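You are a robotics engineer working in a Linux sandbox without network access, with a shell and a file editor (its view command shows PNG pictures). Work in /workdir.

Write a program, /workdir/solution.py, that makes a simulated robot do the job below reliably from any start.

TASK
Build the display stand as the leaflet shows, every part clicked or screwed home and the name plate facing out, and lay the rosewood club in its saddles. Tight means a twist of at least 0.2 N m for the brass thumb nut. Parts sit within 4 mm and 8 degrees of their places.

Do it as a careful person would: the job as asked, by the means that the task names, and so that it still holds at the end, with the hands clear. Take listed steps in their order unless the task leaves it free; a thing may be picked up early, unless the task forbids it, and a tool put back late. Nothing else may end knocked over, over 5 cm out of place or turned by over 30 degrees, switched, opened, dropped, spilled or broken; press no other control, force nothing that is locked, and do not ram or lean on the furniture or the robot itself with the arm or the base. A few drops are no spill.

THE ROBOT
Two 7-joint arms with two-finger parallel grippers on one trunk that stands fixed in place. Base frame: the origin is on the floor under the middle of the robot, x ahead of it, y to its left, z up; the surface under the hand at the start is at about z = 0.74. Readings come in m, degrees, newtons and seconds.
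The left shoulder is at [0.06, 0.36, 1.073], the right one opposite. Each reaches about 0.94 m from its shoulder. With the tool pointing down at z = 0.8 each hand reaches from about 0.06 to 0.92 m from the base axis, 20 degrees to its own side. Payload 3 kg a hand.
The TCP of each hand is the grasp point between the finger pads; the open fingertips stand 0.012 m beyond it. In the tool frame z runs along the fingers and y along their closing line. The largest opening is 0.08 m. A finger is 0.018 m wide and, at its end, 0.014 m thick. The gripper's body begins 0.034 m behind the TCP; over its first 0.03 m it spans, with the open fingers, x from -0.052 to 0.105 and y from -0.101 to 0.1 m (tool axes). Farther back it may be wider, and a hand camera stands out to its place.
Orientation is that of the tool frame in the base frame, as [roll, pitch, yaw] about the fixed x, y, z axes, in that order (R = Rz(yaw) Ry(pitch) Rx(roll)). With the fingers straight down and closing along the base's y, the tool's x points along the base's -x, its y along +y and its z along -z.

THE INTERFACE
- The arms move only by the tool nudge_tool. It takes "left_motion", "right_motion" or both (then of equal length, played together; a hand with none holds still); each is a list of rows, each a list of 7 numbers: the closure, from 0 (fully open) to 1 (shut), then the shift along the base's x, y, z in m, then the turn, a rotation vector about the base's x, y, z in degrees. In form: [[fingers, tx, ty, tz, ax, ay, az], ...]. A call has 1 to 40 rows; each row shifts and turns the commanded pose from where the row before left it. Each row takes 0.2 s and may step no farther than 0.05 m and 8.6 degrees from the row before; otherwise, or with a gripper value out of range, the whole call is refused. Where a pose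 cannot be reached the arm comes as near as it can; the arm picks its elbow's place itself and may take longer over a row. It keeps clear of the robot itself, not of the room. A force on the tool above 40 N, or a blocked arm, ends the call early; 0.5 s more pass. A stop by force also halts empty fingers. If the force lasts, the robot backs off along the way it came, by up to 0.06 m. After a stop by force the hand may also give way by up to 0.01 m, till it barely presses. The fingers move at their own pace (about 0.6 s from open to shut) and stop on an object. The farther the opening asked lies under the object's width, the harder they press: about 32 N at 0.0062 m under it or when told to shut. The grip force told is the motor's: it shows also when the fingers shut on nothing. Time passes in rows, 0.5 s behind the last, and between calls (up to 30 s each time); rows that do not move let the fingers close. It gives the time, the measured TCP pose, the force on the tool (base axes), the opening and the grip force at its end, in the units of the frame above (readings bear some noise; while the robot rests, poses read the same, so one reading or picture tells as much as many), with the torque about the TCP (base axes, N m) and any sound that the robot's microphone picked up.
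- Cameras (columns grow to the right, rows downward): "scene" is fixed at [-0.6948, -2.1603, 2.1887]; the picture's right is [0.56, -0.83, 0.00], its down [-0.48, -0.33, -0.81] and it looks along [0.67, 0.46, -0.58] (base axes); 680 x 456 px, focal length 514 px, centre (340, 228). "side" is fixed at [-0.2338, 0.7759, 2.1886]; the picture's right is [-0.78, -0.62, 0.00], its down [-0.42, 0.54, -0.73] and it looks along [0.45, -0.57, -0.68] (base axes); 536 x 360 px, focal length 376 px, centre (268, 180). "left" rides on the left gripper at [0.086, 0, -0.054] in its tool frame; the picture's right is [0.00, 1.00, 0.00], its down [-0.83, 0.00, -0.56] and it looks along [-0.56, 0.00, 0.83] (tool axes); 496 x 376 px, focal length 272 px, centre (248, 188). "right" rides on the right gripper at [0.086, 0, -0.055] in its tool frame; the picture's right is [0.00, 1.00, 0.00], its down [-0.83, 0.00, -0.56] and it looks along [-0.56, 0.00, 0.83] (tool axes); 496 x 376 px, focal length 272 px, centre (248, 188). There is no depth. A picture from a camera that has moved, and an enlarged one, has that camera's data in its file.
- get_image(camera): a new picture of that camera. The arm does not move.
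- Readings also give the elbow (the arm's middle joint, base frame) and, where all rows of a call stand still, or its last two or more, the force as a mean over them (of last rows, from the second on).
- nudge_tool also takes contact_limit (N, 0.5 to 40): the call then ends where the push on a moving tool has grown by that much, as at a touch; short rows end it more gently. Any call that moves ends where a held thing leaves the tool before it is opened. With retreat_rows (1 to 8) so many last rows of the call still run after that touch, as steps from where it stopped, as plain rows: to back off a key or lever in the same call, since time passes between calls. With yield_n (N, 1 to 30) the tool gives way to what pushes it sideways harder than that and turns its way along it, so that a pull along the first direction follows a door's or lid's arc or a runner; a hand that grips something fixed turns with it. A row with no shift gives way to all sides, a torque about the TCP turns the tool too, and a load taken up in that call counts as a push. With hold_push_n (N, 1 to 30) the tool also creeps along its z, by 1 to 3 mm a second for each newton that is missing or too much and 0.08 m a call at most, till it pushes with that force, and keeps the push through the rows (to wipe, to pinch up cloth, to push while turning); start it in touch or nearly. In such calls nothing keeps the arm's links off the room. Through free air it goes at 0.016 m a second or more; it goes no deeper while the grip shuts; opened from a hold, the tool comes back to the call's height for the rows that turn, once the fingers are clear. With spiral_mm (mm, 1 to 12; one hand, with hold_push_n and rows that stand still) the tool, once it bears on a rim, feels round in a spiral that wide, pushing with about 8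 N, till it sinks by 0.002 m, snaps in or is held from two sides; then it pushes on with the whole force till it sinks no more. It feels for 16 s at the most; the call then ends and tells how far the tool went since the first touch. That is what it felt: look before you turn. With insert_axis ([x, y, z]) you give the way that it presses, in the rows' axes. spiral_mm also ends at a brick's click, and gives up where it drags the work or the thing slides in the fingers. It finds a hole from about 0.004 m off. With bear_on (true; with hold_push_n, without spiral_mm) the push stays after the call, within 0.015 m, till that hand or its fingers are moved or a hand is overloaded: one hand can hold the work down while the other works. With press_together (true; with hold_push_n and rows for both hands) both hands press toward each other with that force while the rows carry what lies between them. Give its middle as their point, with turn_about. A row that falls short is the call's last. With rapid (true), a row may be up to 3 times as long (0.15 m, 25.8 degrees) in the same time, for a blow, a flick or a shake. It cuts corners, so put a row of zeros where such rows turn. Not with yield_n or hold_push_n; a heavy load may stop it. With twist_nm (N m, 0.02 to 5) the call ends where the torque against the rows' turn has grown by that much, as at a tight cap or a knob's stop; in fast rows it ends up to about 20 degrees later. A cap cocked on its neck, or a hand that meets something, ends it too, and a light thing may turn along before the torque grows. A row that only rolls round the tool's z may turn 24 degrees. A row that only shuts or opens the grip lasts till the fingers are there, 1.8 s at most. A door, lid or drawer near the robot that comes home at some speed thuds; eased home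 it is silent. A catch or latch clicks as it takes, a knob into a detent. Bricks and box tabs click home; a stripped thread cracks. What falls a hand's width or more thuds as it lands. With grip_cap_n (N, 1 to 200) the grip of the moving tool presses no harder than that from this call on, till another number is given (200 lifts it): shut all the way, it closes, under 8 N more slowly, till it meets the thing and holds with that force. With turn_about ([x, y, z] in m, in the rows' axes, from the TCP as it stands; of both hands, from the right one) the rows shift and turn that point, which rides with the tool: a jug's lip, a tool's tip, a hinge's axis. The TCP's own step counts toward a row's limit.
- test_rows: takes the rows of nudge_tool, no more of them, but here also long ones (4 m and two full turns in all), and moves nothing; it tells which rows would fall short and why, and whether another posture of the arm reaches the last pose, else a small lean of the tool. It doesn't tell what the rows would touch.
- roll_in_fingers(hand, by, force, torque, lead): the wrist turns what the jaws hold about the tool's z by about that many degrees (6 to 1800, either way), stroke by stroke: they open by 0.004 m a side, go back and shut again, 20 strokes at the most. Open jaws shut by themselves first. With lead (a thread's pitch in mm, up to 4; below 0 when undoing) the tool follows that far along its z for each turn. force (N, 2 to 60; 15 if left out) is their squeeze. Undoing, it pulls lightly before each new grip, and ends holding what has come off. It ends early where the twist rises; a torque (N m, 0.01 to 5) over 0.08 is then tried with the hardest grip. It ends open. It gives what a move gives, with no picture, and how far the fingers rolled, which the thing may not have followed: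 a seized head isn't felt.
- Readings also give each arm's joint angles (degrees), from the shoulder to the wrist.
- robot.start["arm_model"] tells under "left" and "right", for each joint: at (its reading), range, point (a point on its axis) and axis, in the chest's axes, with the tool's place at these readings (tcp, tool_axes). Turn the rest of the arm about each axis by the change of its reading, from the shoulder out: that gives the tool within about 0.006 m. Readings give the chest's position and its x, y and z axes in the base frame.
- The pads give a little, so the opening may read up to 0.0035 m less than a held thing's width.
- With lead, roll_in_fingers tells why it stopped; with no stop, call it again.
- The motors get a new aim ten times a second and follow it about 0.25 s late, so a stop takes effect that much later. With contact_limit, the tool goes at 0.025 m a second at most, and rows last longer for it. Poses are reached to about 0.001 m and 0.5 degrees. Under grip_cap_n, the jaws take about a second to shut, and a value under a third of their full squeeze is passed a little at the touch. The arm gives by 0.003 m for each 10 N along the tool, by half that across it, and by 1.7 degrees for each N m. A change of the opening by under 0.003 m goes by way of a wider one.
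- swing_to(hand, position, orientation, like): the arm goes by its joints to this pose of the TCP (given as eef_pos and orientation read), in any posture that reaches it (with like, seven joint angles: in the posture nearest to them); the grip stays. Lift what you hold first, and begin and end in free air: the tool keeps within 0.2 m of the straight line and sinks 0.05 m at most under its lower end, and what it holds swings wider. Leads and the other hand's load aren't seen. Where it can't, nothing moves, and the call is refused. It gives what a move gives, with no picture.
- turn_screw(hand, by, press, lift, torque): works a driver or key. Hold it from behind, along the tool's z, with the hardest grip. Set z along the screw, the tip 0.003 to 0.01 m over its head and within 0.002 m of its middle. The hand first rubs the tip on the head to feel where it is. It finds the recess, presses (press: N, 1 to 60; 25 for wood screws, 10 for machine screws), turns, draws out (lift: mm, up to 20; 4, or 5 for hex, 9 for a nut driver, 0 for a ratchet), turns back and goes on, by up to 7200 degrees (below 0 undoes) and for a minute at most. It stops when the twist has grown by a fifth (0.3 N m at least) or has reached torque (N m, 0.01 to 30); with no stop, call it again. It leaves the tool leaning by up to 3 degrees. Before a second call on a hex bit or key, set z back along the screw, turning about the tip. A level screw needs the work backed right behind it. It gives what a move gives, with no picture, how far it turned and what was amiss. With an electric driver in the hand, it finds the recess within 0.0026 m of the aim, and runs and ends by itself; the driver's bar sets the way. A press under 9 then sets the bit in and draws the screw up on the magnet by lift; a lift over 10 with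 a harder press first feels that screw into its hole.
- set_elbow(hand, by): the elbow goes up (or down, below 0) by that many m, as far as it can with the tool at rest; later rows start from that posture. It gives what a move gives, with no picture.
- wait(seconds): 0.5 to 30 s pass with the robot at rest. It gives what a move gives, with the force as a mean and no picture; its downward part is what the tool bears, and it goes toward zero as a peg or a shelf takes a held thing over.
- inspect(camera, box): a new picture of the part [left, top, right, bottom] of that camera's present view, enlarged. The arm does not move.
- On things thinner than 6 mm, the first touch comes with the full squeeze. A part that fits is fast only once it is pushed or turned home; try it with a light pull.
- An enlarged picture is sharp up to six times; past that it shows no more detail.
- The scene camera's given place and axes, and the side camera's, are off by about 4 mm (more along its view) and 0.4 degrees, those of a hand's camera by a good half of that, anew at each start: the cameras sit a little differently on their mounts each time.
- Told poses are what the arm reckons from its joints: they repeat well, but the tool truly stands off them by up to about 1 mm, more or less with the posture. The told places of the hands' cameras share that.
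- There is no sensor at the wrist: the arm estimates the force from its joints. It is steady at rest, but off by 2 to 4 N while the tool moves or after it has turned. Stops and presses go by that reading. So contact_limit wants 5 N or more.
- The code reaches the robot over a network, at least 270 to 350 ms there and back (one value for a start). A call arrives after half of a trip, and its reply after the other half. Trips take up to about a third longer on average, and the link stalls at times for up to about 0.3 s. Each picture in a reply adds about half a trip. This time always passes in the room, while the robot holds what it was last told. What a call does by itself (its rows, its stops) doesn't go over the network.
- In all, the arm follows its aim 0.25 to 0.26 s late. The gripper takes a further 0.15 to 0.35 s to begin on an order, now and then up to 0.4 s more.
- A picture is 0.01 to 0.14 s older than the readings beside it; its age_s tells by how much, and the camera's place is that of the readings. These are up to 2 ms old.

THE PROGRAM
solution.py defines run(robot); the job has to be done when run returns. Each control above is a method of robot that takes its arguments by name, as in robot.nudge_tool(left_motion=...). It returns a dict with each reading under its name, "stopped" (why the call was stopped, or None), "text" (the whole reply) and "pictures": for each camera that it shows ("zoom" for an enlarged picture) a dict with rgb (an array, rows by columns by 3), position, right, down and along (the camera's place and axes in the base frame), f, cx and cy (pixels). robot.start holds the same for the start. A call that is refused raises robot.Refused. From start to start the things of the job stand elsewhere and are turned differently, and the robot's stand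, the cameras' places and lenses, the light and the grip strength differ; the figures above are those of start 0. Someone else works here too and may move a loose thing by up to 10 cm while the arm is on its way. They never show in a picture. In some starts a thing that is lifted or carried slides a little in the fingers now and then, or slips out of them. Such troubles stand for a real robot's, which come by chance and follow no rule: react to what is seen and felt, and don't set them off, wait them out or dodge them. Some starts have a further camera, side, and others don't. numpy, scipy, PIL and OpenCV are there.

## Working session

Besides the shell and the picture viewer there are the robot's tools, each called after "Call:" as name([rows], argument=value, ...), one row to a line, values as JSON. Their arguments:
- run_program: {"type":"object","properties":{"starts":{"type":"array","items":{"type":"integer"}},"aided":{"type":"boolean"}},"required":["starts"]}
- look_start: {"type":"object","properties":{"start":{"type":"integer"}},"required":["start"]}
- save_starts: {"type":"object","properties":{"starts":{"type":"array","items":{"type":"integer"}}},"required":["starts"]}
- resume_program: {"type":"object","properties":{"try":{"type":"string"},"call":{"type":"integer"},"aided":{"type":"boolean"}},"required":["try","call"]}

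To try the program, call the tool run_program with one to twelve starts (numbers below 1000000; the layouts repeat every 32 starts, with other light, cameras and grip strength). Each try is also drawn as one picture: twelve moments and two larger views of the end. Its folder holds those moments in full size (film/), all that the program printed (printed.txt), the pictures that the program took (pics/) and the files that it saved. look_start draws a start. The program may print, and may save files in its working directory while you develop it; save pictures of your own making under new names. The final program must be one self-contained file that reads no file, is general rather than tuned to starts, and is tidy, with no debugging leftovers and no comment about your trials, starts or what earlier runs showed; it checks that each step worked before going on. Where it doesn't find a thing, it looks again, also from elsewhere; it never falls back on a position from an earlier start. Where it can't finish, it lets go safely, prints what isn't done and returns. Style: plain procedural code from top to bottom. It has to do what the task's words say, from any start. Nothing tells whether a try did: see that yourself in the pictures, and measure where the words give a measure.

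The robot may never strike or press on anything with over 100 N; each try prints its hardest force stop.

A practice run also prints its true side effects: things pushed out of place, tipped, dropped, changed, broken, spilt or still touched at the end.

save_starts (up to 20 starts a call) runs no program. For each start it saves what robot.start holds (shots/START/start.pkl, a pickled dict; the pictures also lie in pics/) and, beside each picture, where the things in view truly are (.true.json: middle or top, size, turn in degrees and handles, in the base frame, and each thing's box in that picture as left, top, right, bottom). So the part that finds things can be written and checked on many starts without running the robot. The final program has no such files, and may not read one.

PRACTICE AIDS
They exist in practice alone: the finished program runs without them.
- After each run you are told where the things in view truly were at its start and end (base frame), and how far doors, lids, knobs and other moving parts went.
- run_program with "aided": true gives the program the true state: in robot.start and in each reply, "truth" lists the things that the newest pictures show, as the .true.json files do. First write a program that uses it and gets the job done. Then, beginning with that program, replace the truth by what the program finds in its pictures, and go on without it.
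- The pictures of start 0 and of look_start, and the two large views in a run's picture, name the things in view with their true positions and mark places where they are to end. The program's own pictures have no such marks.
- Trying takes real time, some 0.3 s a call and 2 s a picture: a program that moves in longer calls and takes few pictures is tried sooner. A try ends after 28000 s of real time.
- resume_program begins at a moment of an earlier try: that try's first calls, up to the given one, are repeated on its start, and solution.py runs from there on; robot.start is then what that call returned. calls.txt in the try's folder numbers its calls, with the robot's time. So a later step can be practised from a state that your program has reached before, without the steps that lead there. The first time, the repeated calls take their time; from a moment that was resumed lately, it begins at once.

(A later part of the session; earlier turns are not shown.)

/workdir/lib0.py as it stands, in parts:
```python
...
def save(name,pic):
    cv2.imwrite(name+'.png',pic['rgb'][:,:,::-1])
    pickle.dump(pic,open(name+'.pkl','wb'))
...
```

View /workdir/m.png

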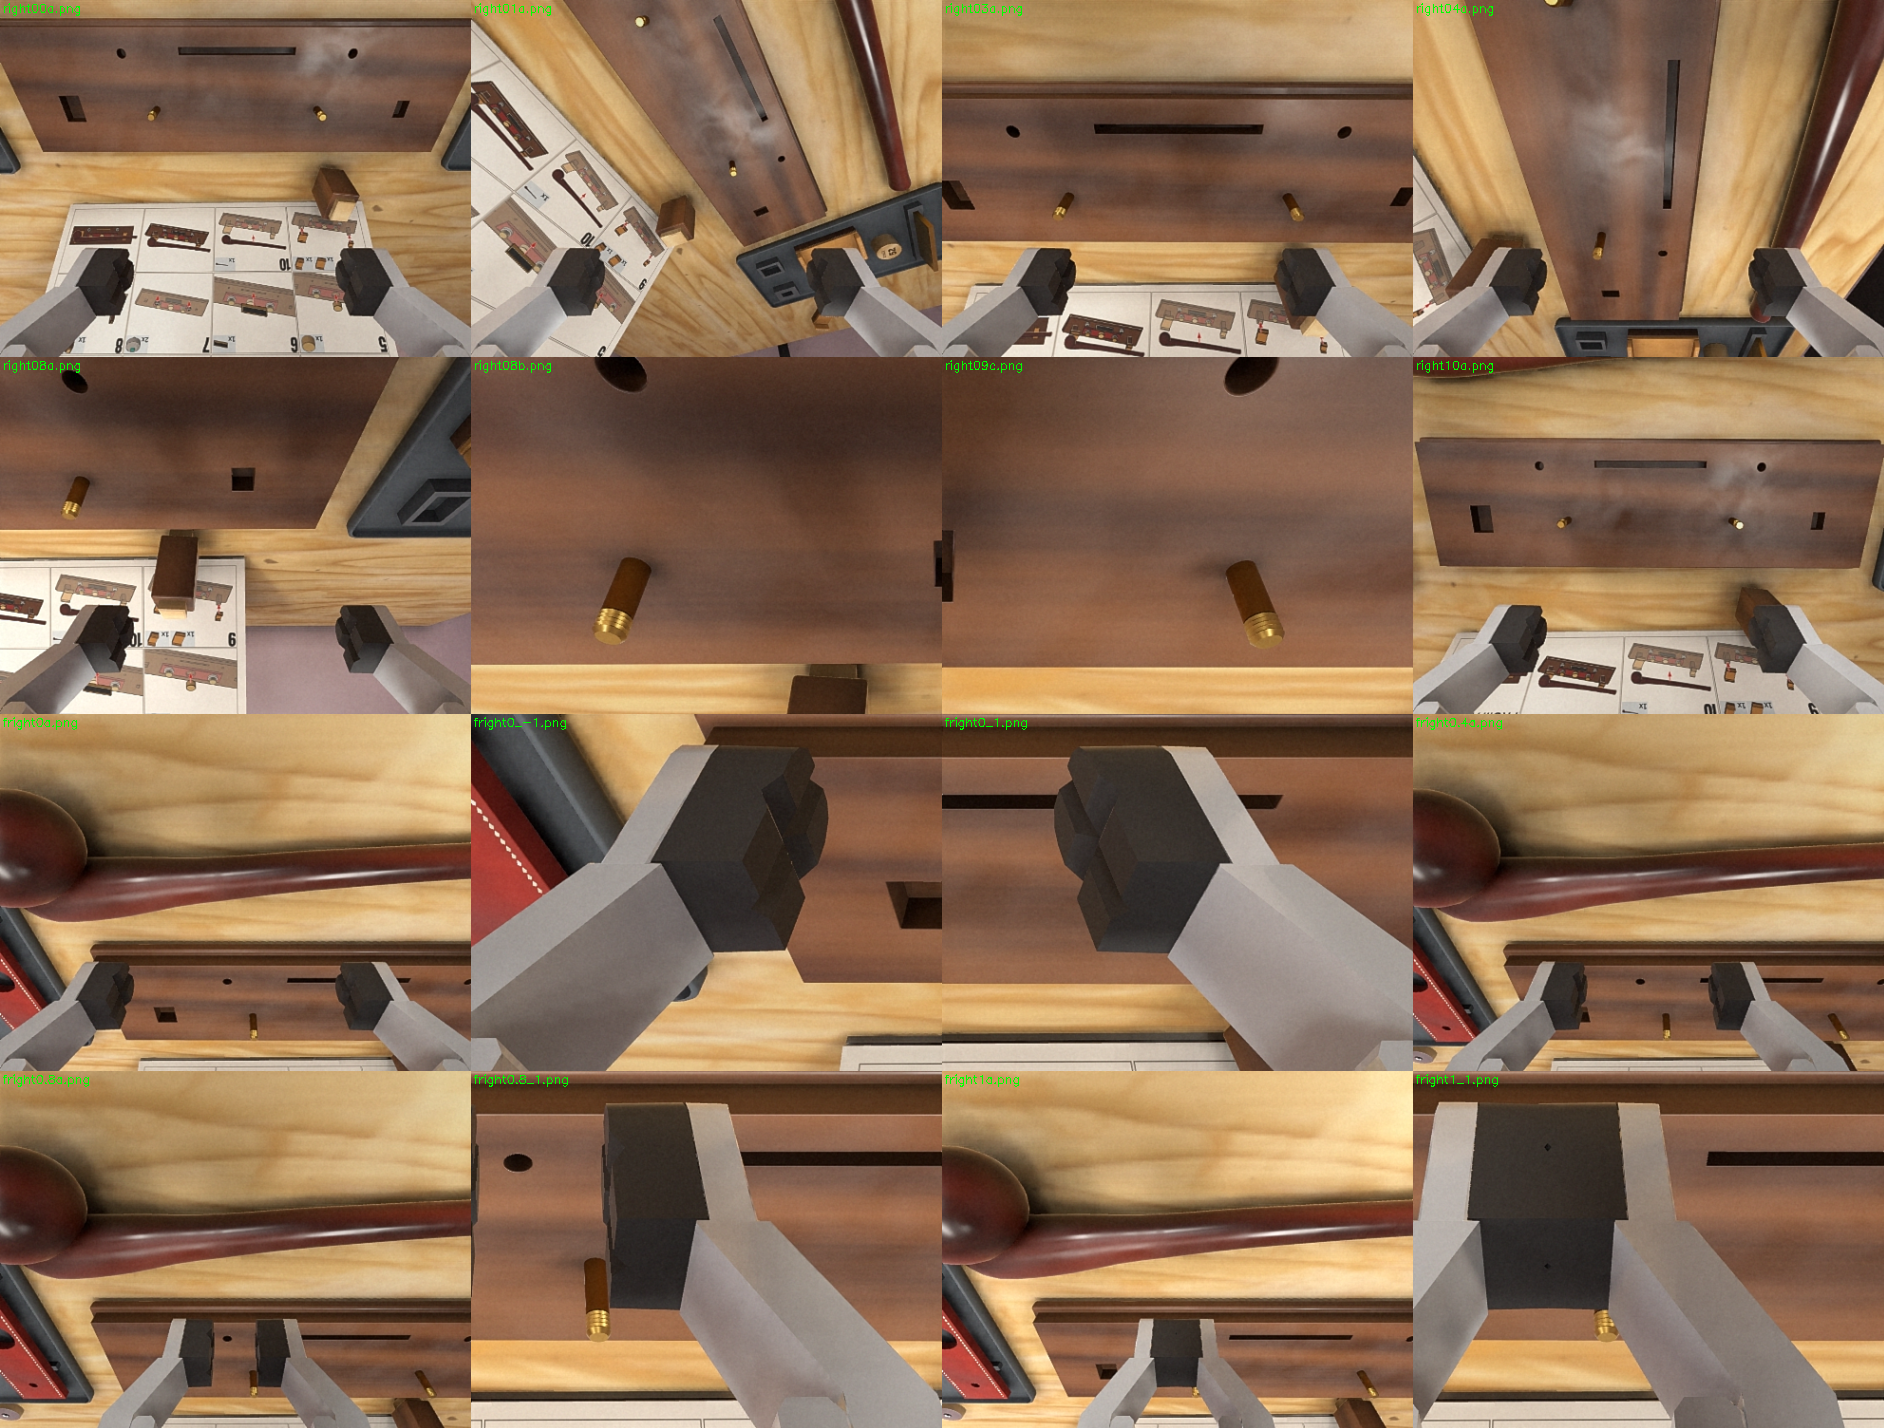

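```bash
cd /workdir; cat > dev.py <<'E'
import numpy as np, cv2, pickle, glob, json
from scipy.spatial.transform import Rotation as Rot
def load(f): return pickle.load(open(f if f.endswith('.pkl') else f+'.pkl','rb'))
def axes(pic): return np.array([pic['right'],pic['down'],pic['along']],float)
def proj(pic,P):
    d=(np.asarray(P,float)-np.array(pic['position']))@axes(pic).T
    return np.stack([pic['cx']+pic['f']*d[...,0]/d[...,2],pic['cy']+pic['f']*d[...,1]/d[...,2]],-1)
def ortho(pic,o,ex,ey,w,h,res):
    # picture of plane: o centre, ex picture right, ey picture up
    u=(np.arange(int(w/res))-int(w/res)/2+.5)*res; v=-(np.arange(int(h/res))-int(h/res)/2+.5)*res
    P=np.asarray(o)+u[None,:,None]*np.asarray(ex)+v[:,None,None]*np.asarray(ey)
    uv=(proj(pic,P)-0.5).astype(np.float32)
    return cv2.remap(np.ascontiguousarray(pic['rgb'][:,:,::-1]),uv[...,0],uv[...,1],cv2.INTER_CUBIC)
def grid(im,res,step=0.01):
    H,W=im.shape[:2]; im=im.copy(); o=im.copy()
    for k in range(-100,101):
        x=int(W/2+k*step/res); y=int(H/2-k*step/res)
        c=(0,255,0) if k%5==0 else (255,255,0)
        cv2.line(o,(x,0),(x,H),c,1); cv2.line(o,(0,y),(W,y),c,1)
    return cv2.addWeighted(im,0.8,o,0.2,0)
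E
python3 -c "
from dev import *
ims=[]
for n in ['right10a','left00a','left03a']:
    p=load('runs/006_start31/'+n)
    ims.append(grid(ortho(p,[0.52,-0.048,0.764],[0,-1,0],[1,0,0],0.5,0.16,0.0003),0.0003))
cv2.imwrite('m.png',np.vstack(ims))
"
```

```text
(no output)
```

View /workdir/m.png

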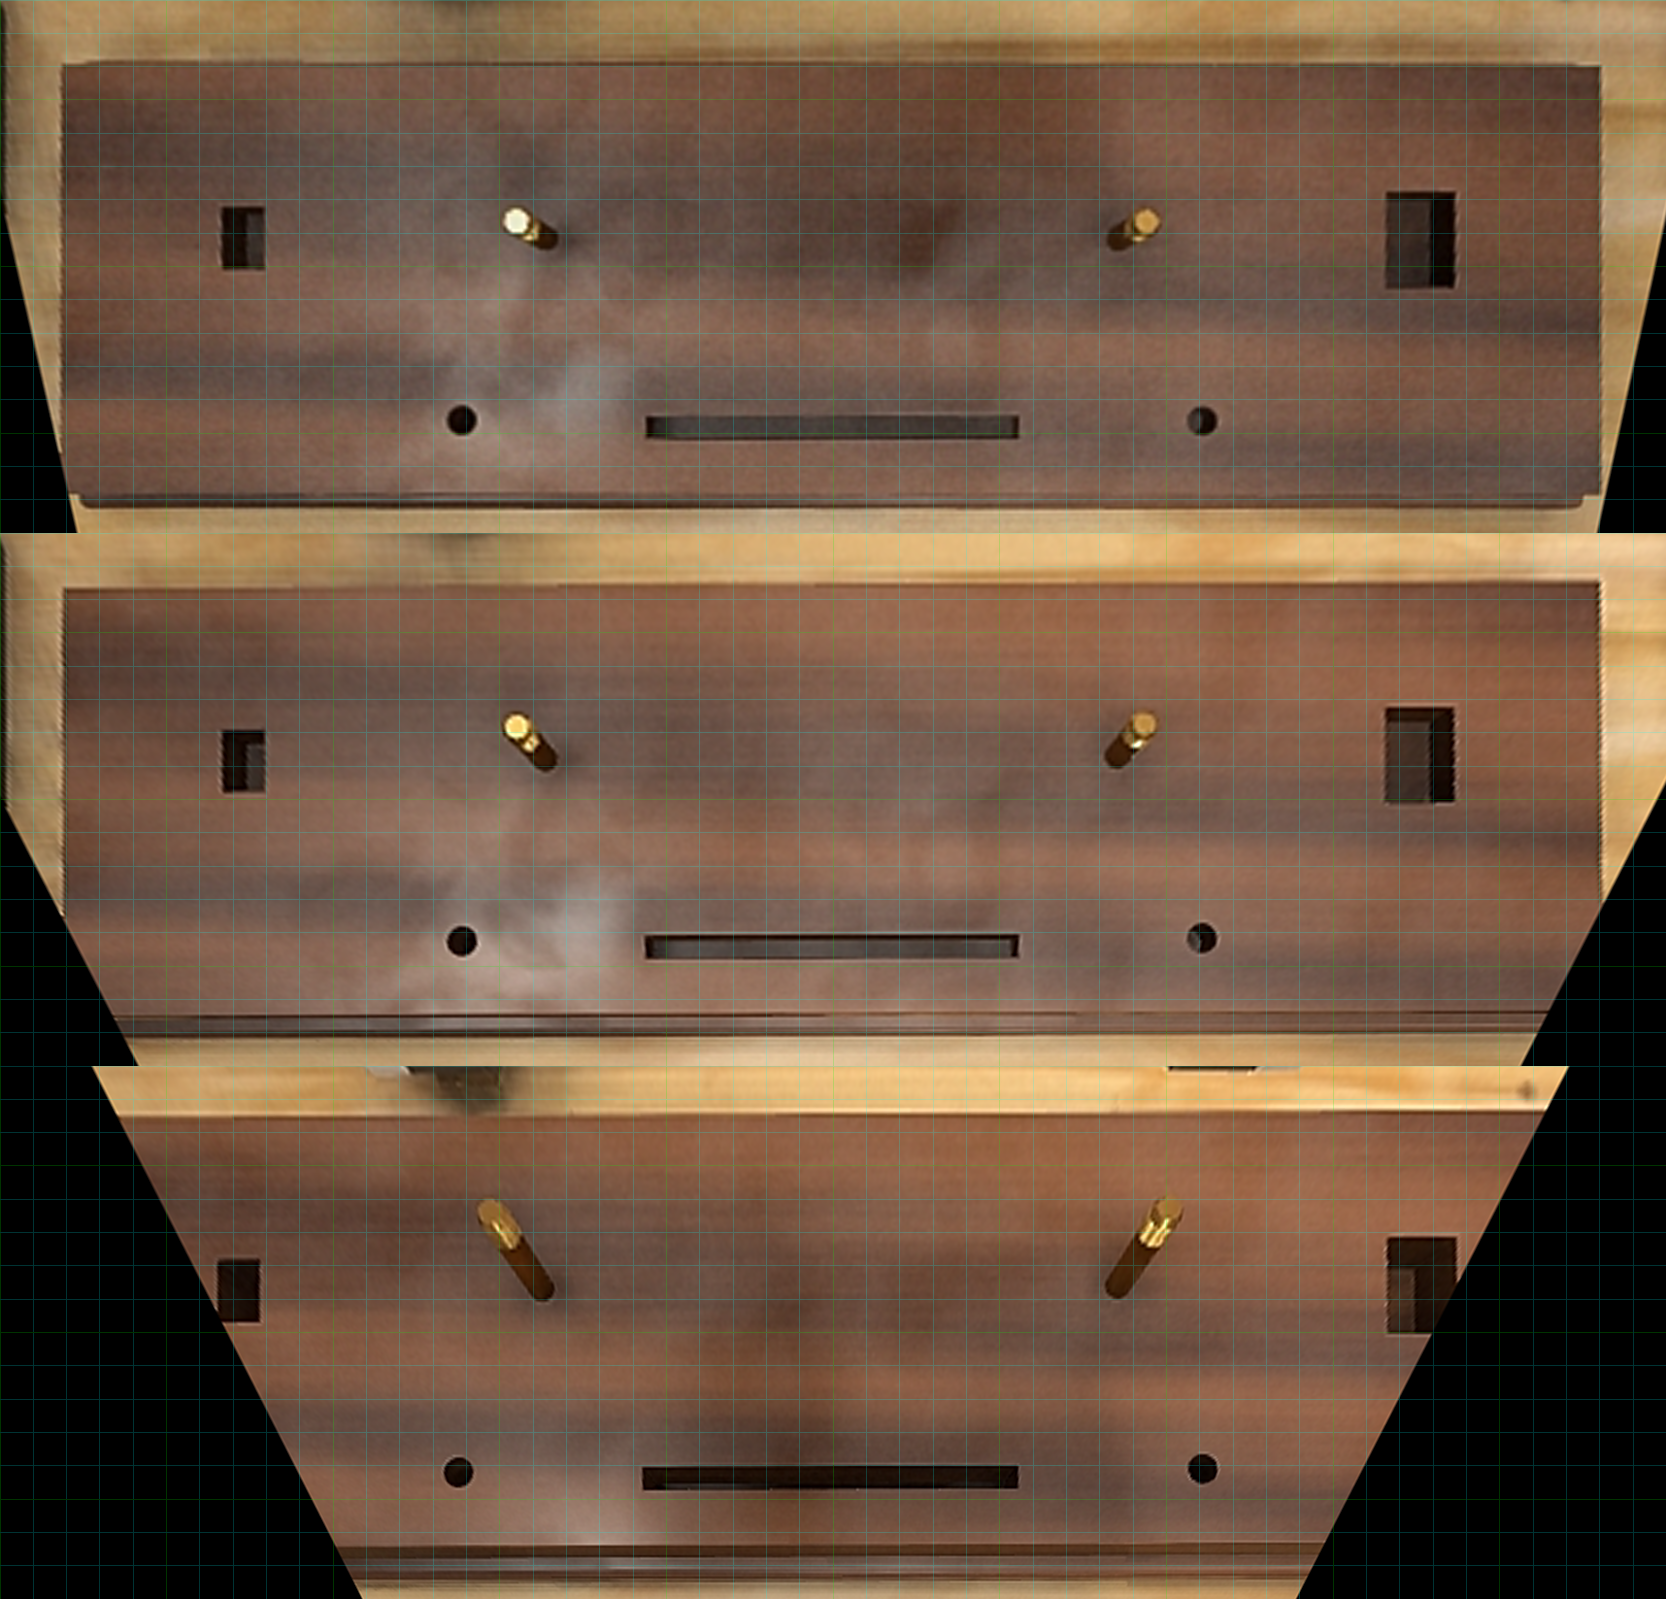

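```bash
cd /workdir; cat > ba.py <<'E'
from dev import *
from scipy.optimize import least_squares
def seg(a,b,step=0.004,inset=0.001):
    a=np.array(a,float);b=np.array(b,float);L=np.linalg.norm(b-a);t=(b-a)/L
    return a,b
def line(a,b,n):
    a=np.array(a,float);b=np.array(b,float);s=(np.arange(n)+.5)/n
    s=0.06+0.88*s
    t=(b-a)/np.linalg.norm(b-a)
    return np.hstack([a+s[:,None]*(b-a),np.tile(t,(n,1))])
def rect(x,y,z,w,h,nw=6,nh=6):
    c=[(x-w/2,y-h/2,z),(x+w/2,y-h/2,z),(x+w/2,y+h/2,z),(x-w/2,y+h/2,z)]
    return np.vstack([line(c[i],c[(i+1)%4],(nw,nh)[i%2]) for i in range(4)])
def circ(x,y,z,r,n=20):
    a=np.arange(n)*2*np.pi/n
    return np.stack([x+r*np.cos(a),y+r*np.sin(a),z+0*a,-np.sin(a),np.cos(a),0*a],1)
def findedges(pic,P,T,k):
    if 'img' not in pic: pic['img']=cv2.GaussianBlur(pic['rgb'].astype(np.float32),(0,0),0.7)
    uv=proj(pic,P); t=proj(pic,P+1e-4*T)-uv; t/=np.linalg.norm(t,axis=1,keepdims=True)+1e-12
    n=np.stack([-t[:,1],t[:,0]],1)
    s=np.arange(-k-1,k+1.01,0.5)
    prof=0
    for a in(-1.5,0,1.5):
        q=(uv[:,None]+s[None,:,None]*n[:,None]+a*t[:,None]-0.5).astype(np.float32)
        prof=prof+cv2.remap(pic['img'],q[...,0],q[...,1],cv2.INTER_LINEAR,borderMode=cv2.BORDER_REPLICATE)/3
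    g=np.linalg.norm(prof[:,2:]-prof[:,:-2],axis=2); s=s[1:-1]
    pk=(g[:,1:-1]>=g[:,2:])&(g[:,1:-1]>=g[:,:-2])
    sc=np.where(pk,np.sqrt(g[:,1:-1]),0)*np.exp(-0.5*(s[1:-1]/(0.7*k))**2)
    i=sc.argmax(1)+1; r=np.arange(len(P))
    a,b,c=g[r,i-1],g[r,i],g[r,i+1]
    d=s[i]+0.5*np.clip(0.5*(a-c)/np.minimum(a-2*b+c,-1e-6),-1,1)
    H,W=pic['rgb'].shape[:2]
    z=(P-pic['position'])@pic['along']
    ok=(z>0.03)&(uv[:,0]>k+2)&(uv[:,0]<W-k-2)&(uv[:,1]>k+2)&(uv[:,1]<H-k-2)&(b>6)&(sc.max(1)>0)
    return uv+d[:,None]*n,n,ok,b
def fixcam(pic,c,own=False):
    A=axes(pic); q=dict(pic)
    q['position']=np.array(pic['position'])+c[:3]@A
    B=Rot.from_rotvec(c[3:6]).as_matrix()@A
    q['right'],q['down'],q['along']=B
    return q
def place(E,p):
    R=Rot.from_rotvec([0,0,p[3]]).as_matrix()
    return E[:,:3]@R.T+p[:3],E[:,3:]@R.T
if __name__=='__main__':
    names='L W ys xs wsl hsl xst wst hst ym xc yc rc yslot wslot hslot xstud ystud hstud rstud'.split()
    d0=np.array([.46,.13,0,-.175,.013,.0186,.175,.0206,.0286,.008,.11,-.046,.0044,-.048,.111,.007,.085,.008,.024,.003])
    def model(d):
        D=dict(zip(names,d))
        return np.vstack([rect(0,0,0,D['L'],D['W'],30,12),rect(D['xs'],D['ym'],0,D['wsl'],D['hsl']),rect(D['xst'],D['ym'],0,D['wst'],D['hst']),circ(D['xc'],D['yc'],0,D['rc']),circ(-D['xc'],D['yc'],0,D['rc']),rect(0,D['yslot'],0,D['wslot'],D['hslot'],20,3),circ(D['xstud'],D['ystud'],D['hstud'],D['rstud']),circ(-D['xstud'],D['ystud'],D['hstud'],D['rstud'])])
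    import sys
    for mode in('cam','tcp'):
      for h in('right','left'):
        pics=[(k,load(f'runs/006_start31/{h}{k:02d}{c}')) for k in range(11) for c in 'abc']
        if mode=='tcp':
            for k,p in pics:
                R=p['R'];p['position']=p['tcp']+R@[0.086,0,-0.0545];p['right']=R@[0,1,0];p['down']=R@[-0.8278,0,-0.561];p['along']=R@[-0.561,0,0.8278]
        def unpack(x): return x[:4],x[4:10],x[10:30],x[30:].reshape(11,6)
        x=np.r_[0.52,-0.048,0.764,-np.pi/2,np.zeros(6),d0,np.zeros(66)]
        for it,kk in enumerate((10,6,4,3,2,2)):
            p,c,d,e=unpack(x);P,T=place(model(d),p)
            obs=[]
            for k,pic in pics:
                q=fixcam(pic,c+e[k]); o=findedges(q,P,T,kk*(1 if pic['f']<300 else 1.5)); pic['img']=q['img']
                ok=o[2]&((o[0][:,1]-pic['cy'])/pic['f']<0.25)
                obs.append((o[0][ok],o[1][ok],ok))
            def res(x,full=False):
                p,c,d,e=unpack(x);P,T=place(model(d),p)
                r=[((proj(fixcam(pic,c+e[k]),P[ok])-u)*n).sum(1) for (k,pic),(u,n,ok) in zip(pics,obs)]
                if full: return r
                r=np.concatenate(r); s=0.15*kk
                r=np.sign(r)*s*np.sqrt(np.log1p((r/s)**2))
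                return np.r_[r,(d-d0)*(1e4 if it<2 else 100),(e/[3e-4,3e-4,3e-4,1e-3,1e-3,1e-3]).ravel()*(10 if it<2 else 0.5)]
            x=least_squares(res,x,x_scale=1e-3,max_nfev=6,diff_step=None).x
        p,c,d,e=unpack(x)
        print(mode,h,'pose',p[:3].round(5),np.degrees(p[3]).round(3),'cam',(c[:3]*1e3).round(2),np.degrees(c[3:]).round(3))
        print({n:round(v*1e3,2) for n,v in zip(names,d.tolist())})
        print('view err mm',(e[:,:3].std(0)*1e3).round(2),'deg',np.degrees(e[:,3:].std(0)).round(3),'res',np.median(abs(np.concatenate(res(x,True)))))
        if mode=='cam':
            print(np.c_[e[:,:3]*1e3,np.degrees(e[:,3:])].round(2)); np.save(f'cal31_{h}.npy',c)
E
time python3 ba.py
```

```text
cam right pose [ 0.52173 -0.04807  0.76371] -90.059 cam [0.66 2.24 3.54] [0.1   0.147 0.029]
{'L': 457.83, 'W': 131.99, 'ys': 0.0, 'xs': -175.0, 'wsl': 12.81, 'hsl': 18.6, 'xst': 175.03, 'wst': 20.73, 'hst': 28.71, 'ym': 9.73, 'xc': 109.98, 'yc': -44.31, 'rc': 4.34, 'yslot': -46.42, 'wslot': 111.1, 'hslot': 7.12, 'xstud': 85.0, 'ystud': 9.69, 'hstud': 24.53, 'rstud': 2.95}
view err mm [0.08 0.09 0.1 ] deg [0.016 0.007 0.018] res 0.15532565906190102
[[-0.07 -0.04 -0.02 -0.   -0.    0.03]
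 [-0.01 -0.13 -0.07 -0.04  0.   -0.01]
 [ 0.01 -0.07  0.21 -0.01 -0.01 -0.01]
 [ 0.   -0.06  0.13  0.   -0.   -0.01]
 [ 0.08  0.18 -0.12  0.    0.   -0.01]
 [-0.07 -0.03 -0.13 -0.    0.01 -0.  ]
 [ 0.07  0.05 -0.1   0.01  0.   -0.03]
 [ 0.09  0.09  0.02 -0.01 -0.01  0.03]
 [ 0.09 -0.11  0.05  0.02  0.01 -0.01]
 [-0.03  0.05  0.07  0.02  0.01  0.02]
 [-0.16  0.07 -0.04  0.01 -0.01 -0.  ]]
cam left pose [ 0.52155 -0.04689  0.76415] -89.967 cam [ 0.62 -0.62  2.8 ] [ 0.154  0.035 -0.207]
{'L': 457.9, 'W': 127.93, 'ys': -0.0, 'xs': -175.04, 'wsl': 12.8, 'hsl': 18.69, 'xst': 175.06, 'wst': 20.8, 'hst': 28.76, 'ym': 11.84, 'xc': 109.95, 'yc': -42.25, 'rc': 4.38, 'yslot': -44.36, 'wslot': 111.15, 'hslot': 7.18, 'xstud': 84.52, 'ystud': 8.13, 'hstud': 22.43, 'rstud': 1.29}
view err mm [0.13 0.2  0.38] deg [0.03  0.02  0.025] res 0.16765543076257483
[[-0.1   0.03 -0.45  0.04  0.01  0.02]
 [-0.19 -0.13  0.14 -0.07  0.02  0.04]
 [ 0.05 -0.12  0.09 -0.01  0.01  0.  ]
 [-0.26  0.31  0.1   0.03  0.02  0.03]
 [ 0.04  0.22 -0.57 -0.02  0.02  0.01]
 [ 0.02 -0.47  0.97 -0.03 -0.04  0.02]
 [ 0.18 -0.01 -0.11  0.02 -0.   -0.02]
 [-0.06  0.03 -0.09  0.   -0.01 -0.01]
 [ 0.07  0.14  0.05  0.03  0.02 -0.04]
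 [ 0.19  0.01 -0.18  0.02 -0.03 -0.04]
 [ 0.04 -0.    0.03 -0.01 -0.01 -0.02]]
tcp right pose [ 0.52212 -0.04819  0.76355] -90.03 cam [0.52 2.68 3.83] [0.111 0.113 0.037]
{'L': 457.81, 'W': 131.27, 'ys': -0.0, 'xs': -175.0, 'wsl': 12.8, 'hsl': 18.59, 'xst': 175.03, 'wst': 20.73, 'hst': 28.72, 'ym': 10.09, 'xc': 109.97, 'yc': -43.94, 'rc': 4.34, 'yslot': -46.06, 'wslot': 111.09, 'hslot': 7.12, 'xstud': 85.0, 'ystud': 10.06, 'hstud': 24.5, 'rstud': 2.95}
view err mm [0.09 0.09 0.15] deg [0.012 0.01  0.024] res 0.1519994687252611
tcp left pose [ 0.52109 -0.04753  0.76399] -89.982 cam [0.56 0.2  2.96] [ 0.186  0.029 -0.255]
{'L': 457.55, 'W': 127.78, 'ys': -0.0, 'xs': -174.93, 'wsl': 12.78, 'hsl': 18.67, 'xst': 174.93, 'wst': 20.78, 'hst': 28.75, 'ym': 11.85, 'xc': 109.88, 'yc': -42.18, 'rc': 4.37, 'yslot': -44.31, 'wslot': 111.05, 'hslot': 7.18, 'xstud': 83.96, 'ystud': 10.12, 'hstud': 22.7, 'rstud': 2.03}
view err mm [0.12 0.15 0.33] deg [0.015 0.021 0.027] res 0.15601372150605775
real	0m23.385s
user	0m36.835s
sys	0m0.399s
```

```bash
cd /workdir; python3 -c "
from dev import *
ims=[]
for n in ['fright0_1','fright0.8_1']:
    p=load('runs/006_start31/'+n)
    im=cv2.resize(((p['rgb'][:,:,::-1]/255.)**0.6*255).astype(np.uint8),None,fx=2,fy=2,interpolation=cv2.INTER_CUBIC)
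    for k in range(0,500,50):
        cv2.line(im,(2*k,0),(2*k,8),(0,255,0));cv2.putText(im,str(k),(2*k,20),0,.4,(0,255,0));cv2.line(im,(0,2*k),(8,2*k),(0,255,0));cv2.putText(im,str(k),(8,2*k),0,.4,(0,255,0))
    ims.append(im)
cv2.imwrite('m.png',np.hstack(ims))
"
```

```text
(no output)
```

View /workdir/m.png

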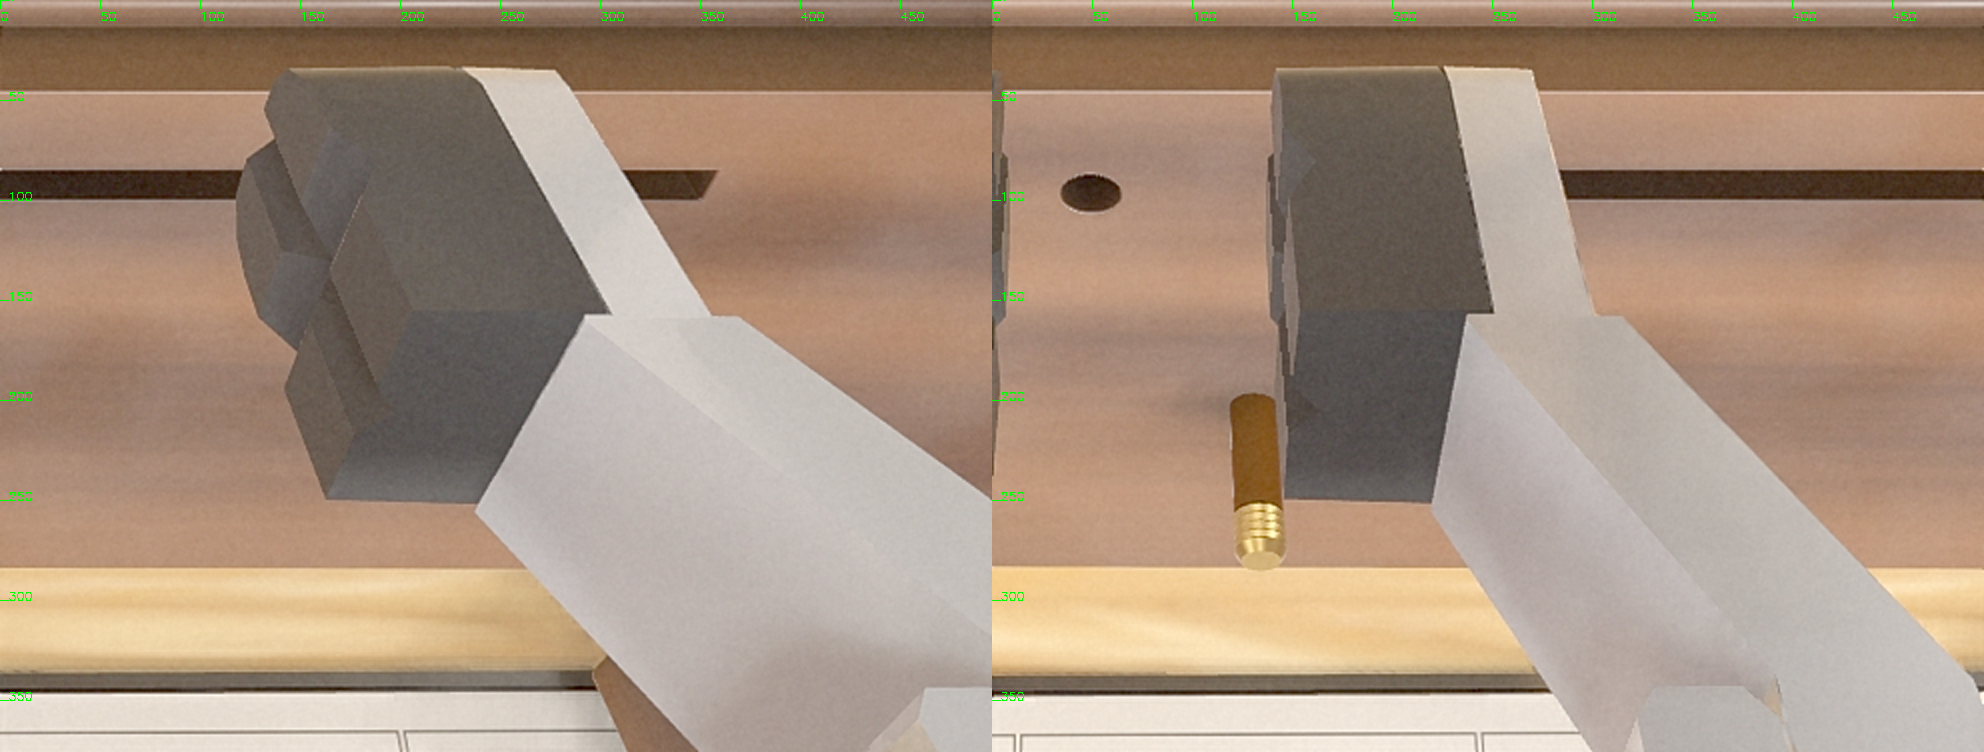

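```bash
cd /workdir; cat > fing.py <<'E'
from ba import *
# nominal mount
rel=[]
for f in glob.glob('runs/006_start31/*[0-9]a.pkl'):
    p=load(f); rel.append(np.r_[p['R'].T@(np.array(p['position'])-p['tcp']),p['R'].T@p['along'],p['R'].T@p['right']])
rel=np.array(rel); print(rel.mean(0).round(5),rel.std(0).round(5))
NOM=dict(position=np.array([0.086,0,-0.0545]),right=np.array([0,1.,0]),down=np.array([-0.8278,0,-0.561]),along=np.array([-0.561,0,0.8278]))
def tool(pic,c):
    q=dict(pic); q.update(NOM); return fixcam(q,c)
c=np.load('cal31_right.npy')
pa=tool(load('runs/006_start31/fright0_1'),c); pb=tool(load('runs/006_start31/fright0.8_1'),c)
pts={'A':((241,41),(228,40)),'B':((305,157),(251,157)),'C':((293,158),(238,158)),'D':((238,256),(220,256)),'E':((145,34.5),(142,34.5)),'F':((163,249),(146,249)),'G':((285,44),(271,44)),'H':((355,158),(302,158)),'I':((370,158),(316,158)),'J':((207,155),(154,155)),'K':((278,35),(270,35))}
X={}
for k,(a,b) in pts.items():
    r=least_squares(lambda x:np.r_[proj(pa,x+[0,pa['gap']/2,0])-a,proj(pb,x+[0,pb['gap']/2,0])-b],np.zeros(3))
    X[k]=r.x; print(k,(r.x*1e3).round(2),r.fun.round(1))
pickle.dump(X,open('fingpts.pkl','wb'))
E
python3 fing.py
```

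```text
[ 8.55300e-02  1.50000e-04 -5.48700e-02 -5.61560e-01  4.10000e-04
  8.27410e-01 -1.90000e-04  1.00001e+00 -6.40000e-04] [6.8e-04 5.2e-04 3.4e-04 6.2e-04 4.5e-04 4.2e-04 4.4e-04 2.0e-05 5.7e-04]
A [9.78 9.41 8.59] [ 0.  -0.3 -0.   0.3]
B [ 9.39  9.58 -5.42] [-0.   0.3  0.  -0.3]
C [ 9.54  8.26 -5.63] [-0.   0.3  0.  -0.3]
D [-8.48  8.26 -5.72] [-0.   0.3  0.  -0.3]
E [ 7.78  0.09 11.15] [-0.   0.2  0.  -0.2]
F [-8.13  0.18 -5.16] [-0.   0.3  0.  -0.3]
G [ 9.69 14.13  8.18] [-0.   0.2  0.  -0.2]
H [ 9.07 14.62 -5.32] [-0.   0.3  0.  -0.3]
I [ 9.29 15.92 -5.45] [-0.   0.3  0.  -0.3]
J [ 9.36  0.14 -5.21] [-0.   0.3  0.  -0.3]
K [ 9.   14.47 10.05] [-0.   0.2  0.  -0.2]
```

```bash
cd /workdir; python3 -c "
from dev import *
for h in('left','right'):
  rel=[]
  for f in sorted(glob.glob(f'runs/006_start31/{h}*[0-9]a.pkl')):
    p=load(f); rel.append(np.r_[p['R'].T@(np.array(p['position'])-p['tcp']),p['R'].T@p['along'],p['R'].T@p['right']])
  rel=np.array(rel); print(h,rel.mean(0).round(5),rel.std(0).round(5))
for h in('left','right'):
  rel=[]
  for s in range(32):
    d=load(f'shots/{s}/start');p=d['pictures'][h];R=Rot.from_euler('xyz',d[h+'_orientation'],degrees=True).as_matrix()
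    am=d['arm_model'][h]; R2=np.array(am['tool_axes']).T; t2=np.array(am['tcp'])+[0,0,1.073]
    rel.append(np.r_[R.T@(np.array(p['position'])-d[h+'_eef_pos']),R.T@p['along'],R.T@p['right'],R2.T@(np.array(p['position'])-t2),R2.T@p['along'],R2.T@p['right']])
  rel=np.array(rel); np.set_printoptions(suppress=True,linewidth=200);print(h,rel.mean(0).round(5),'\n',rel.std(0).round(5))
"
```

```text
left [ 8.49600e-02  2.50000e-04 -5.51400e-02 -5.61700e-01  3.60000e-04
  8.27330e-01 -3.10000e-04  1.00001e+00 -6.50000e-04] [2.5e-04 6.2e-04 1.8e-04 5.1e-04 4.6e-04 3.6e-04 3.3e-04 3.0e-05 5.7e-04]
right [ 8.60700e-02  1.00000e-05 -5.46700e-02 -5.61510e-01  3.00000e-04
  8.27470e-01  3.00000e-05  1.00001e+00 -3.50000e-04] [2.7e-04 3.5e-04 3.0e-04 7.4e-04 4.7e-04 4.8e-04 3.6e-04 1.0e-05 6.0e-04]
left [ 0.0856   0.00004 -0.05506 -0.56222 -0.00011  0.82699 -0.00008  1.       0.00008  0.08556 -0.0001  -0.05506 -0.56224 -0.0002   0.82698 -0.00027  1.       0.00006] 
 [0.00067 0.00059 0.00015 0.00089 0.00078 0.00059 0.00098 0.      0.00087 0.00065 0.00061 0.00011 0.00076 0.00082 0.00051 0.00107 0.      0.0009 ]
right [ 0.08573  0.00001 -0.05458 -0.56245 -0.00017  0.82683 -0.00011  1.       0.00014  0.08578 -0.00012 -0.05458 -0.56232 -0.00019  0.82692 -0.00024  1.       0.00007] 
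 [0.00051 0.00039 0.00015 0.00089 0.00079 0.00062 0.00095 0.      0.00095 0.00047 0.0004  0.00012 0.00079 0.00075 0.00055 0.00094 0.      0.00085]
```

```bash
cd /workdir; cat > fing2.py <<'E'
from ba import *
np.set_printoptions(suppress=True,linewidth=200)
NOM=dict(position=np.array([0.0857,0,-0.0548]),right=np.array([0,1.,0]),down=np.array([-0.8269,0,-0.5623]),along=np.array([-0.5623,0,0.8269]))
def plinth(d):
    return np.vstack([rect(-.175,.008,0,.0128,.0188),rect(.175,.008,0,.0208,.0288),circ(.11,-.046,0,.0044),circ(-.11,-.046,0,.0044),rect(0,-.048,0,.1112,.0072,20,3),circ(.085,.008,d[0],d[1]),circ(-.085,.008,d[0],d[1])])
X=pickle.load(open('fingpts.pkl','rb'))
keys='ABCDEFGH'
X0=np.array([X[k] for k in keys]+[[0.0085,0.0085,0.0107],[-0.0083,0.0082,-0.0053]])
segs=[(0,1),(2,3),(4,8),(5,9),(6,7)]
def fingers(X,gap):
    E=np.vstack([line(X[a],X[b],12) for a,b in segs]); E[:,1]+=gap/2
    return np.vstack([E,E*[1,-1,1,1,-1,1]])
pics={};fp={}
for h in('right','left'):
    pics[h]=[(k,load(f'runs/006_start31/{h}{k:02d}{c}')) for k in range(11) for c in 'abc']
    for k,p in pics[h]:
        R=p['R'];p['position']=p['tcp']+R@NOM['position']
        for a in('right','down','along'): p[a]=R@NOM[a]
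    fp[h]=[load(f'runs/006_start31/f{h}{g}_{s}') for g in(0,0.4,0.8) for s in(-1,1)]
    for p in fp[h]: p.update(NOM)
def unpack(x):
    return x[:2],x[2:32].reshape(10,3),{h:(y[:4],y[4:10],y[10:].reshape(11,6)) for h,y in zip(('right','left'),x[32:].reshape(2,-1))}
x=np.r_[.024,.003,X0.ravel(),0.5203,-0.048,0.764,-np.pi/2,.0005,.0027,.0038,.002,.002,0,np.zeros(66),0.5197,-0.0475,0.764,-np.pi/2,.0005,.0002,.003,.003,0,-.004,np.zeros(66)]
for it,kk in enumerate((8,5,3,2,2)):
    d,F,H=unpack(x); obs=[]
    for h in H:
        p,c,e=H[h];P,T=place(plinth(d),p)
        for k,pic in pics[h]:
            q=fixcam(pic,c+e[k]); o=findedges(q,P,T,kk*(1 if pic['f']<300 else 1.5)); pic['img']=q['img']
            ok=o[2]&((o[0][:,1]-pic['cy'])/pic['f']<0.25); obs.append((h,k,pic,o[0][ok],o[1][ok],ok))
        for pic in fp[h]:
            E=fingers(F,pic['gap']); q=fixcam(pic,c); o=findedges(q,E[:,:3],E[:,3:],kk*2); ok=o[2]; obs.append((h,-1,pic,o[0][ok],o[1][ok],ok))
    def res(x,full=False):
        d,F,H=unpack(x); r=[]; PP={h:place(plinth(d),H[h][0])[0] for h in H}
        for h,k,pic,u,n,ok in obs:
            p,c,e=H[h]
            if k>=0: r.append(((proj(fixcam(pic,c+e[k]),PP[h][ok])-u)*n).sum(1))
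            else: r.append(((proj(fixcam(pic,c),fingers(F,pic['gap'])[ok,:3])-u)*n).sum(1)*0.5)
        if full: return r
        r=np.concatenate(r); s=0.15*kk
        r=np.sign(r)*s*np.sqrt(np.log1p((r/s)**2))
        return np.concatenate([r,(F-X0).ravel()*100]+[(H[h][2]/[2e-4,2e-4,2e-4,.5e-3,.5e-3,.5e-3]).ravel()*(10 if it<2 else 1) for h in H])
    x=least_squares(res,x,x_scale=1e-3,max_nfev=5).x
d,F,H=unpack(x)
print(d,(F*1e3).round(2))
for h,(p,c,e) in H.items():
    print(h,'pose',p[:3].round(5),np.degrees(p[3]).round(3),'cam',(c[:3]*1e3).round(2),np.degrees(c[3:]).round(3),(e[:,:3].std(0)*1e3).round(2),np.degrees(e[:,3:].std(0)).round(3))
for o,r in zip(obs,res(x,True)):
    if o[1]<0: print(o[0],o[2]['gap'],len(r),np.median(abs(r)).round(2),r[:len(r)//12*12].reshape(-1,12).mean(1).round(2))
pickle.dump((F,H),open('fingfit.pkl','wb'))
E
time python3 fing2.py
```

```text
[0.02231675 0.0025663 ] [[  8.91   9.51   8.57]
 [  9.15   9.4   -5.44]
 [  9.54   8.08  -5.55]
 [ -8.48   8.05  -5.63]
 [  8.86   0.31  12.34]
 [-12.76   4.63 -10.74]
 [  8.69  14.45   8.18]
 [  8.92  14.43  -5.3 ]
 [  8.72   8.55  10.94]
 [-11.36  10.4   -7.63]]
right pose [ 0.52408 -0.04821  0.7634 ] -90.035 cam [0.49 2.06 4.03] [0.027 0.106 0.024] [0.08 0.06 0.07] [0.005 0.006 0.004]
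left pose [ 0.51743 -0.04744  0.76361] -90.044 cam [ 0.6  -0.62  3.05] [ 0.142  0.025 -0.297] [0.03 0.05 0.05] [0.003 0.003 0.002]
right 0.0801 41 0.11 [0.43 0.   0.08]
right 0.0801 38 0.1 [ 0.07 -0.17 -0.  ]
right 0.0479 39 0.25 [-0.   -0.26 -0.14]
right 0.0479 37 0.21 [0.42 0.18 0.01]
right 0.016 36 0.06 [ 0.15  0.03 -0.06]
right 0.016 39 0.16 [ 0.09 -0.13 -0.4 ]
left 0.0801 40 0.13 [-0.07  0.28  0.15]
left 0.0801 37 0.13 [-0.54 -0.01  0.02]
left 0.0479 39 0.18 [-0.37 -0.11  0.22]
left 0.0479 38 0.22 [-0.04  0.35  0.31]
left 0.016 39 0.15 [-0.02  0.15  0.37]
left 0.016 39 0.06 [-0.12  0.01 -0.06]
real	0m26.411s
user	0m30.987s
sys	0m0.472s
```

```bash
cd /workdir; sed -i 's/return np.vstack(\[rect(-.175.*/return np.vstack([rect(-.175,.012,0,.0128,.0188),rect(.175,.012,0,.0208,.0288),circ(.11,-.042,0,.0044),circ(-.11,-.042,0,.0044),rect(0,-.044,0,.1112,.0072,20,3),circ(.085,.012,d[0],d[1]),circ(-.085,.012,d[0],d[1])])/; s/0.5197,-0.0475/0.5209,-0.0475/; s/segs=.*/segs=[(0,1),(2,3),(4,8),(5,9),(6,7)]/; s/\[-0.0083,0.0082,-0.0053\]/[-0.0083,0.0070,-0.0053]/' fing2.py; cat >> fing2.py <<'E'
ims=[]
for h in H:
    for pic in fp[h][:3]:
        q=fixcam(pic,H[h][1]); E=fingers(F,pic['gap']); im=cv2.resize(pic['rgb'][:,:,::-1],None,fx=1.3,fy=1.3)
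        for u in proj(q,E[:,:3]): cv2.circle(im,(int(u[0]*1.3),int(u[1]*1.3)),1,(0,0,255),-1)
        ims.append(im)
cv2.imwrite('m.png',np.vstack([np.hstack(ims[:3]),np.hstack(ims[3:])]))
E
python3 fing2.py
```

```text
[0.02449122 0.00294172] [[ 8.88  9.51  8.42]
 [ 9.09  9.41 -5.66]
 [ 9.6   8.07 -5.7 ]
 [-8.36  8.06 -5.76]
 [10.58  1.4   8.36]
 [-8.37  0.15 -5.35]
 [ 8.68 14.44  8.33]
 [ 8.9  14.43 -5.18]
 [ 8.32  8.95 10.55]
 [-8.54  6.98 -5.46]]
right pose [ 0.52013 -0.04818  0.76353] -90.054 cam [0.51 2.13 3.94] [0.046 0.11  0.001] [0.1  0.07 0.09] [0.006 0.007 0.004]
left pose [ 0.52062 -0.0475   0.76381] -89.953 cam [ 0.56 -0.46  2.91] [ 0.1    0.023 -0.242] [0.08 0.07 0.08] [0.005 0.007 0.008]
right 0.0801 60 0.11 [ 0.35  0.02  0.1  -0.06 -0.02]
right 0.0801 60 0.13 [ 0.08 -0.12  0.27 -0.06 -0.12]
right 0.0479 60 0.17 [-0.03 -0.25  0.2   0.01 -0.44]
right 0.0479 60 0.18 [ 0.43  0.21  0.2  -0.01  0.02]
right 0.016 60 0.09 [ 0.19  0.04  0.26  0.01 -0.07]
right 0.016 60 0.13 [ 0.09 -0.12  0.19  0.01 -0.4 ]
left 0.0801 60 0.13 [-0.05  0.18 -0.36  0.08  0.14]
left 0.0801 60 0.12 [-0.41 -0.09 -0.11 -0.06 -0.  ]
left 0.0479 60 0.2 [-0.37 -0.15 -0.3  -0.04 -0.1 ]
left 0.0479 60 0.21 [ 0.01  0.31 -0.34 -0.02  0.19]
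left 0.016 60 0.14 [-0.05  0.14 -0.33  0.    0.3 ]
left 0.016 60 0.06 [-0.19  0.   -0.18  0.02  0.06]
```

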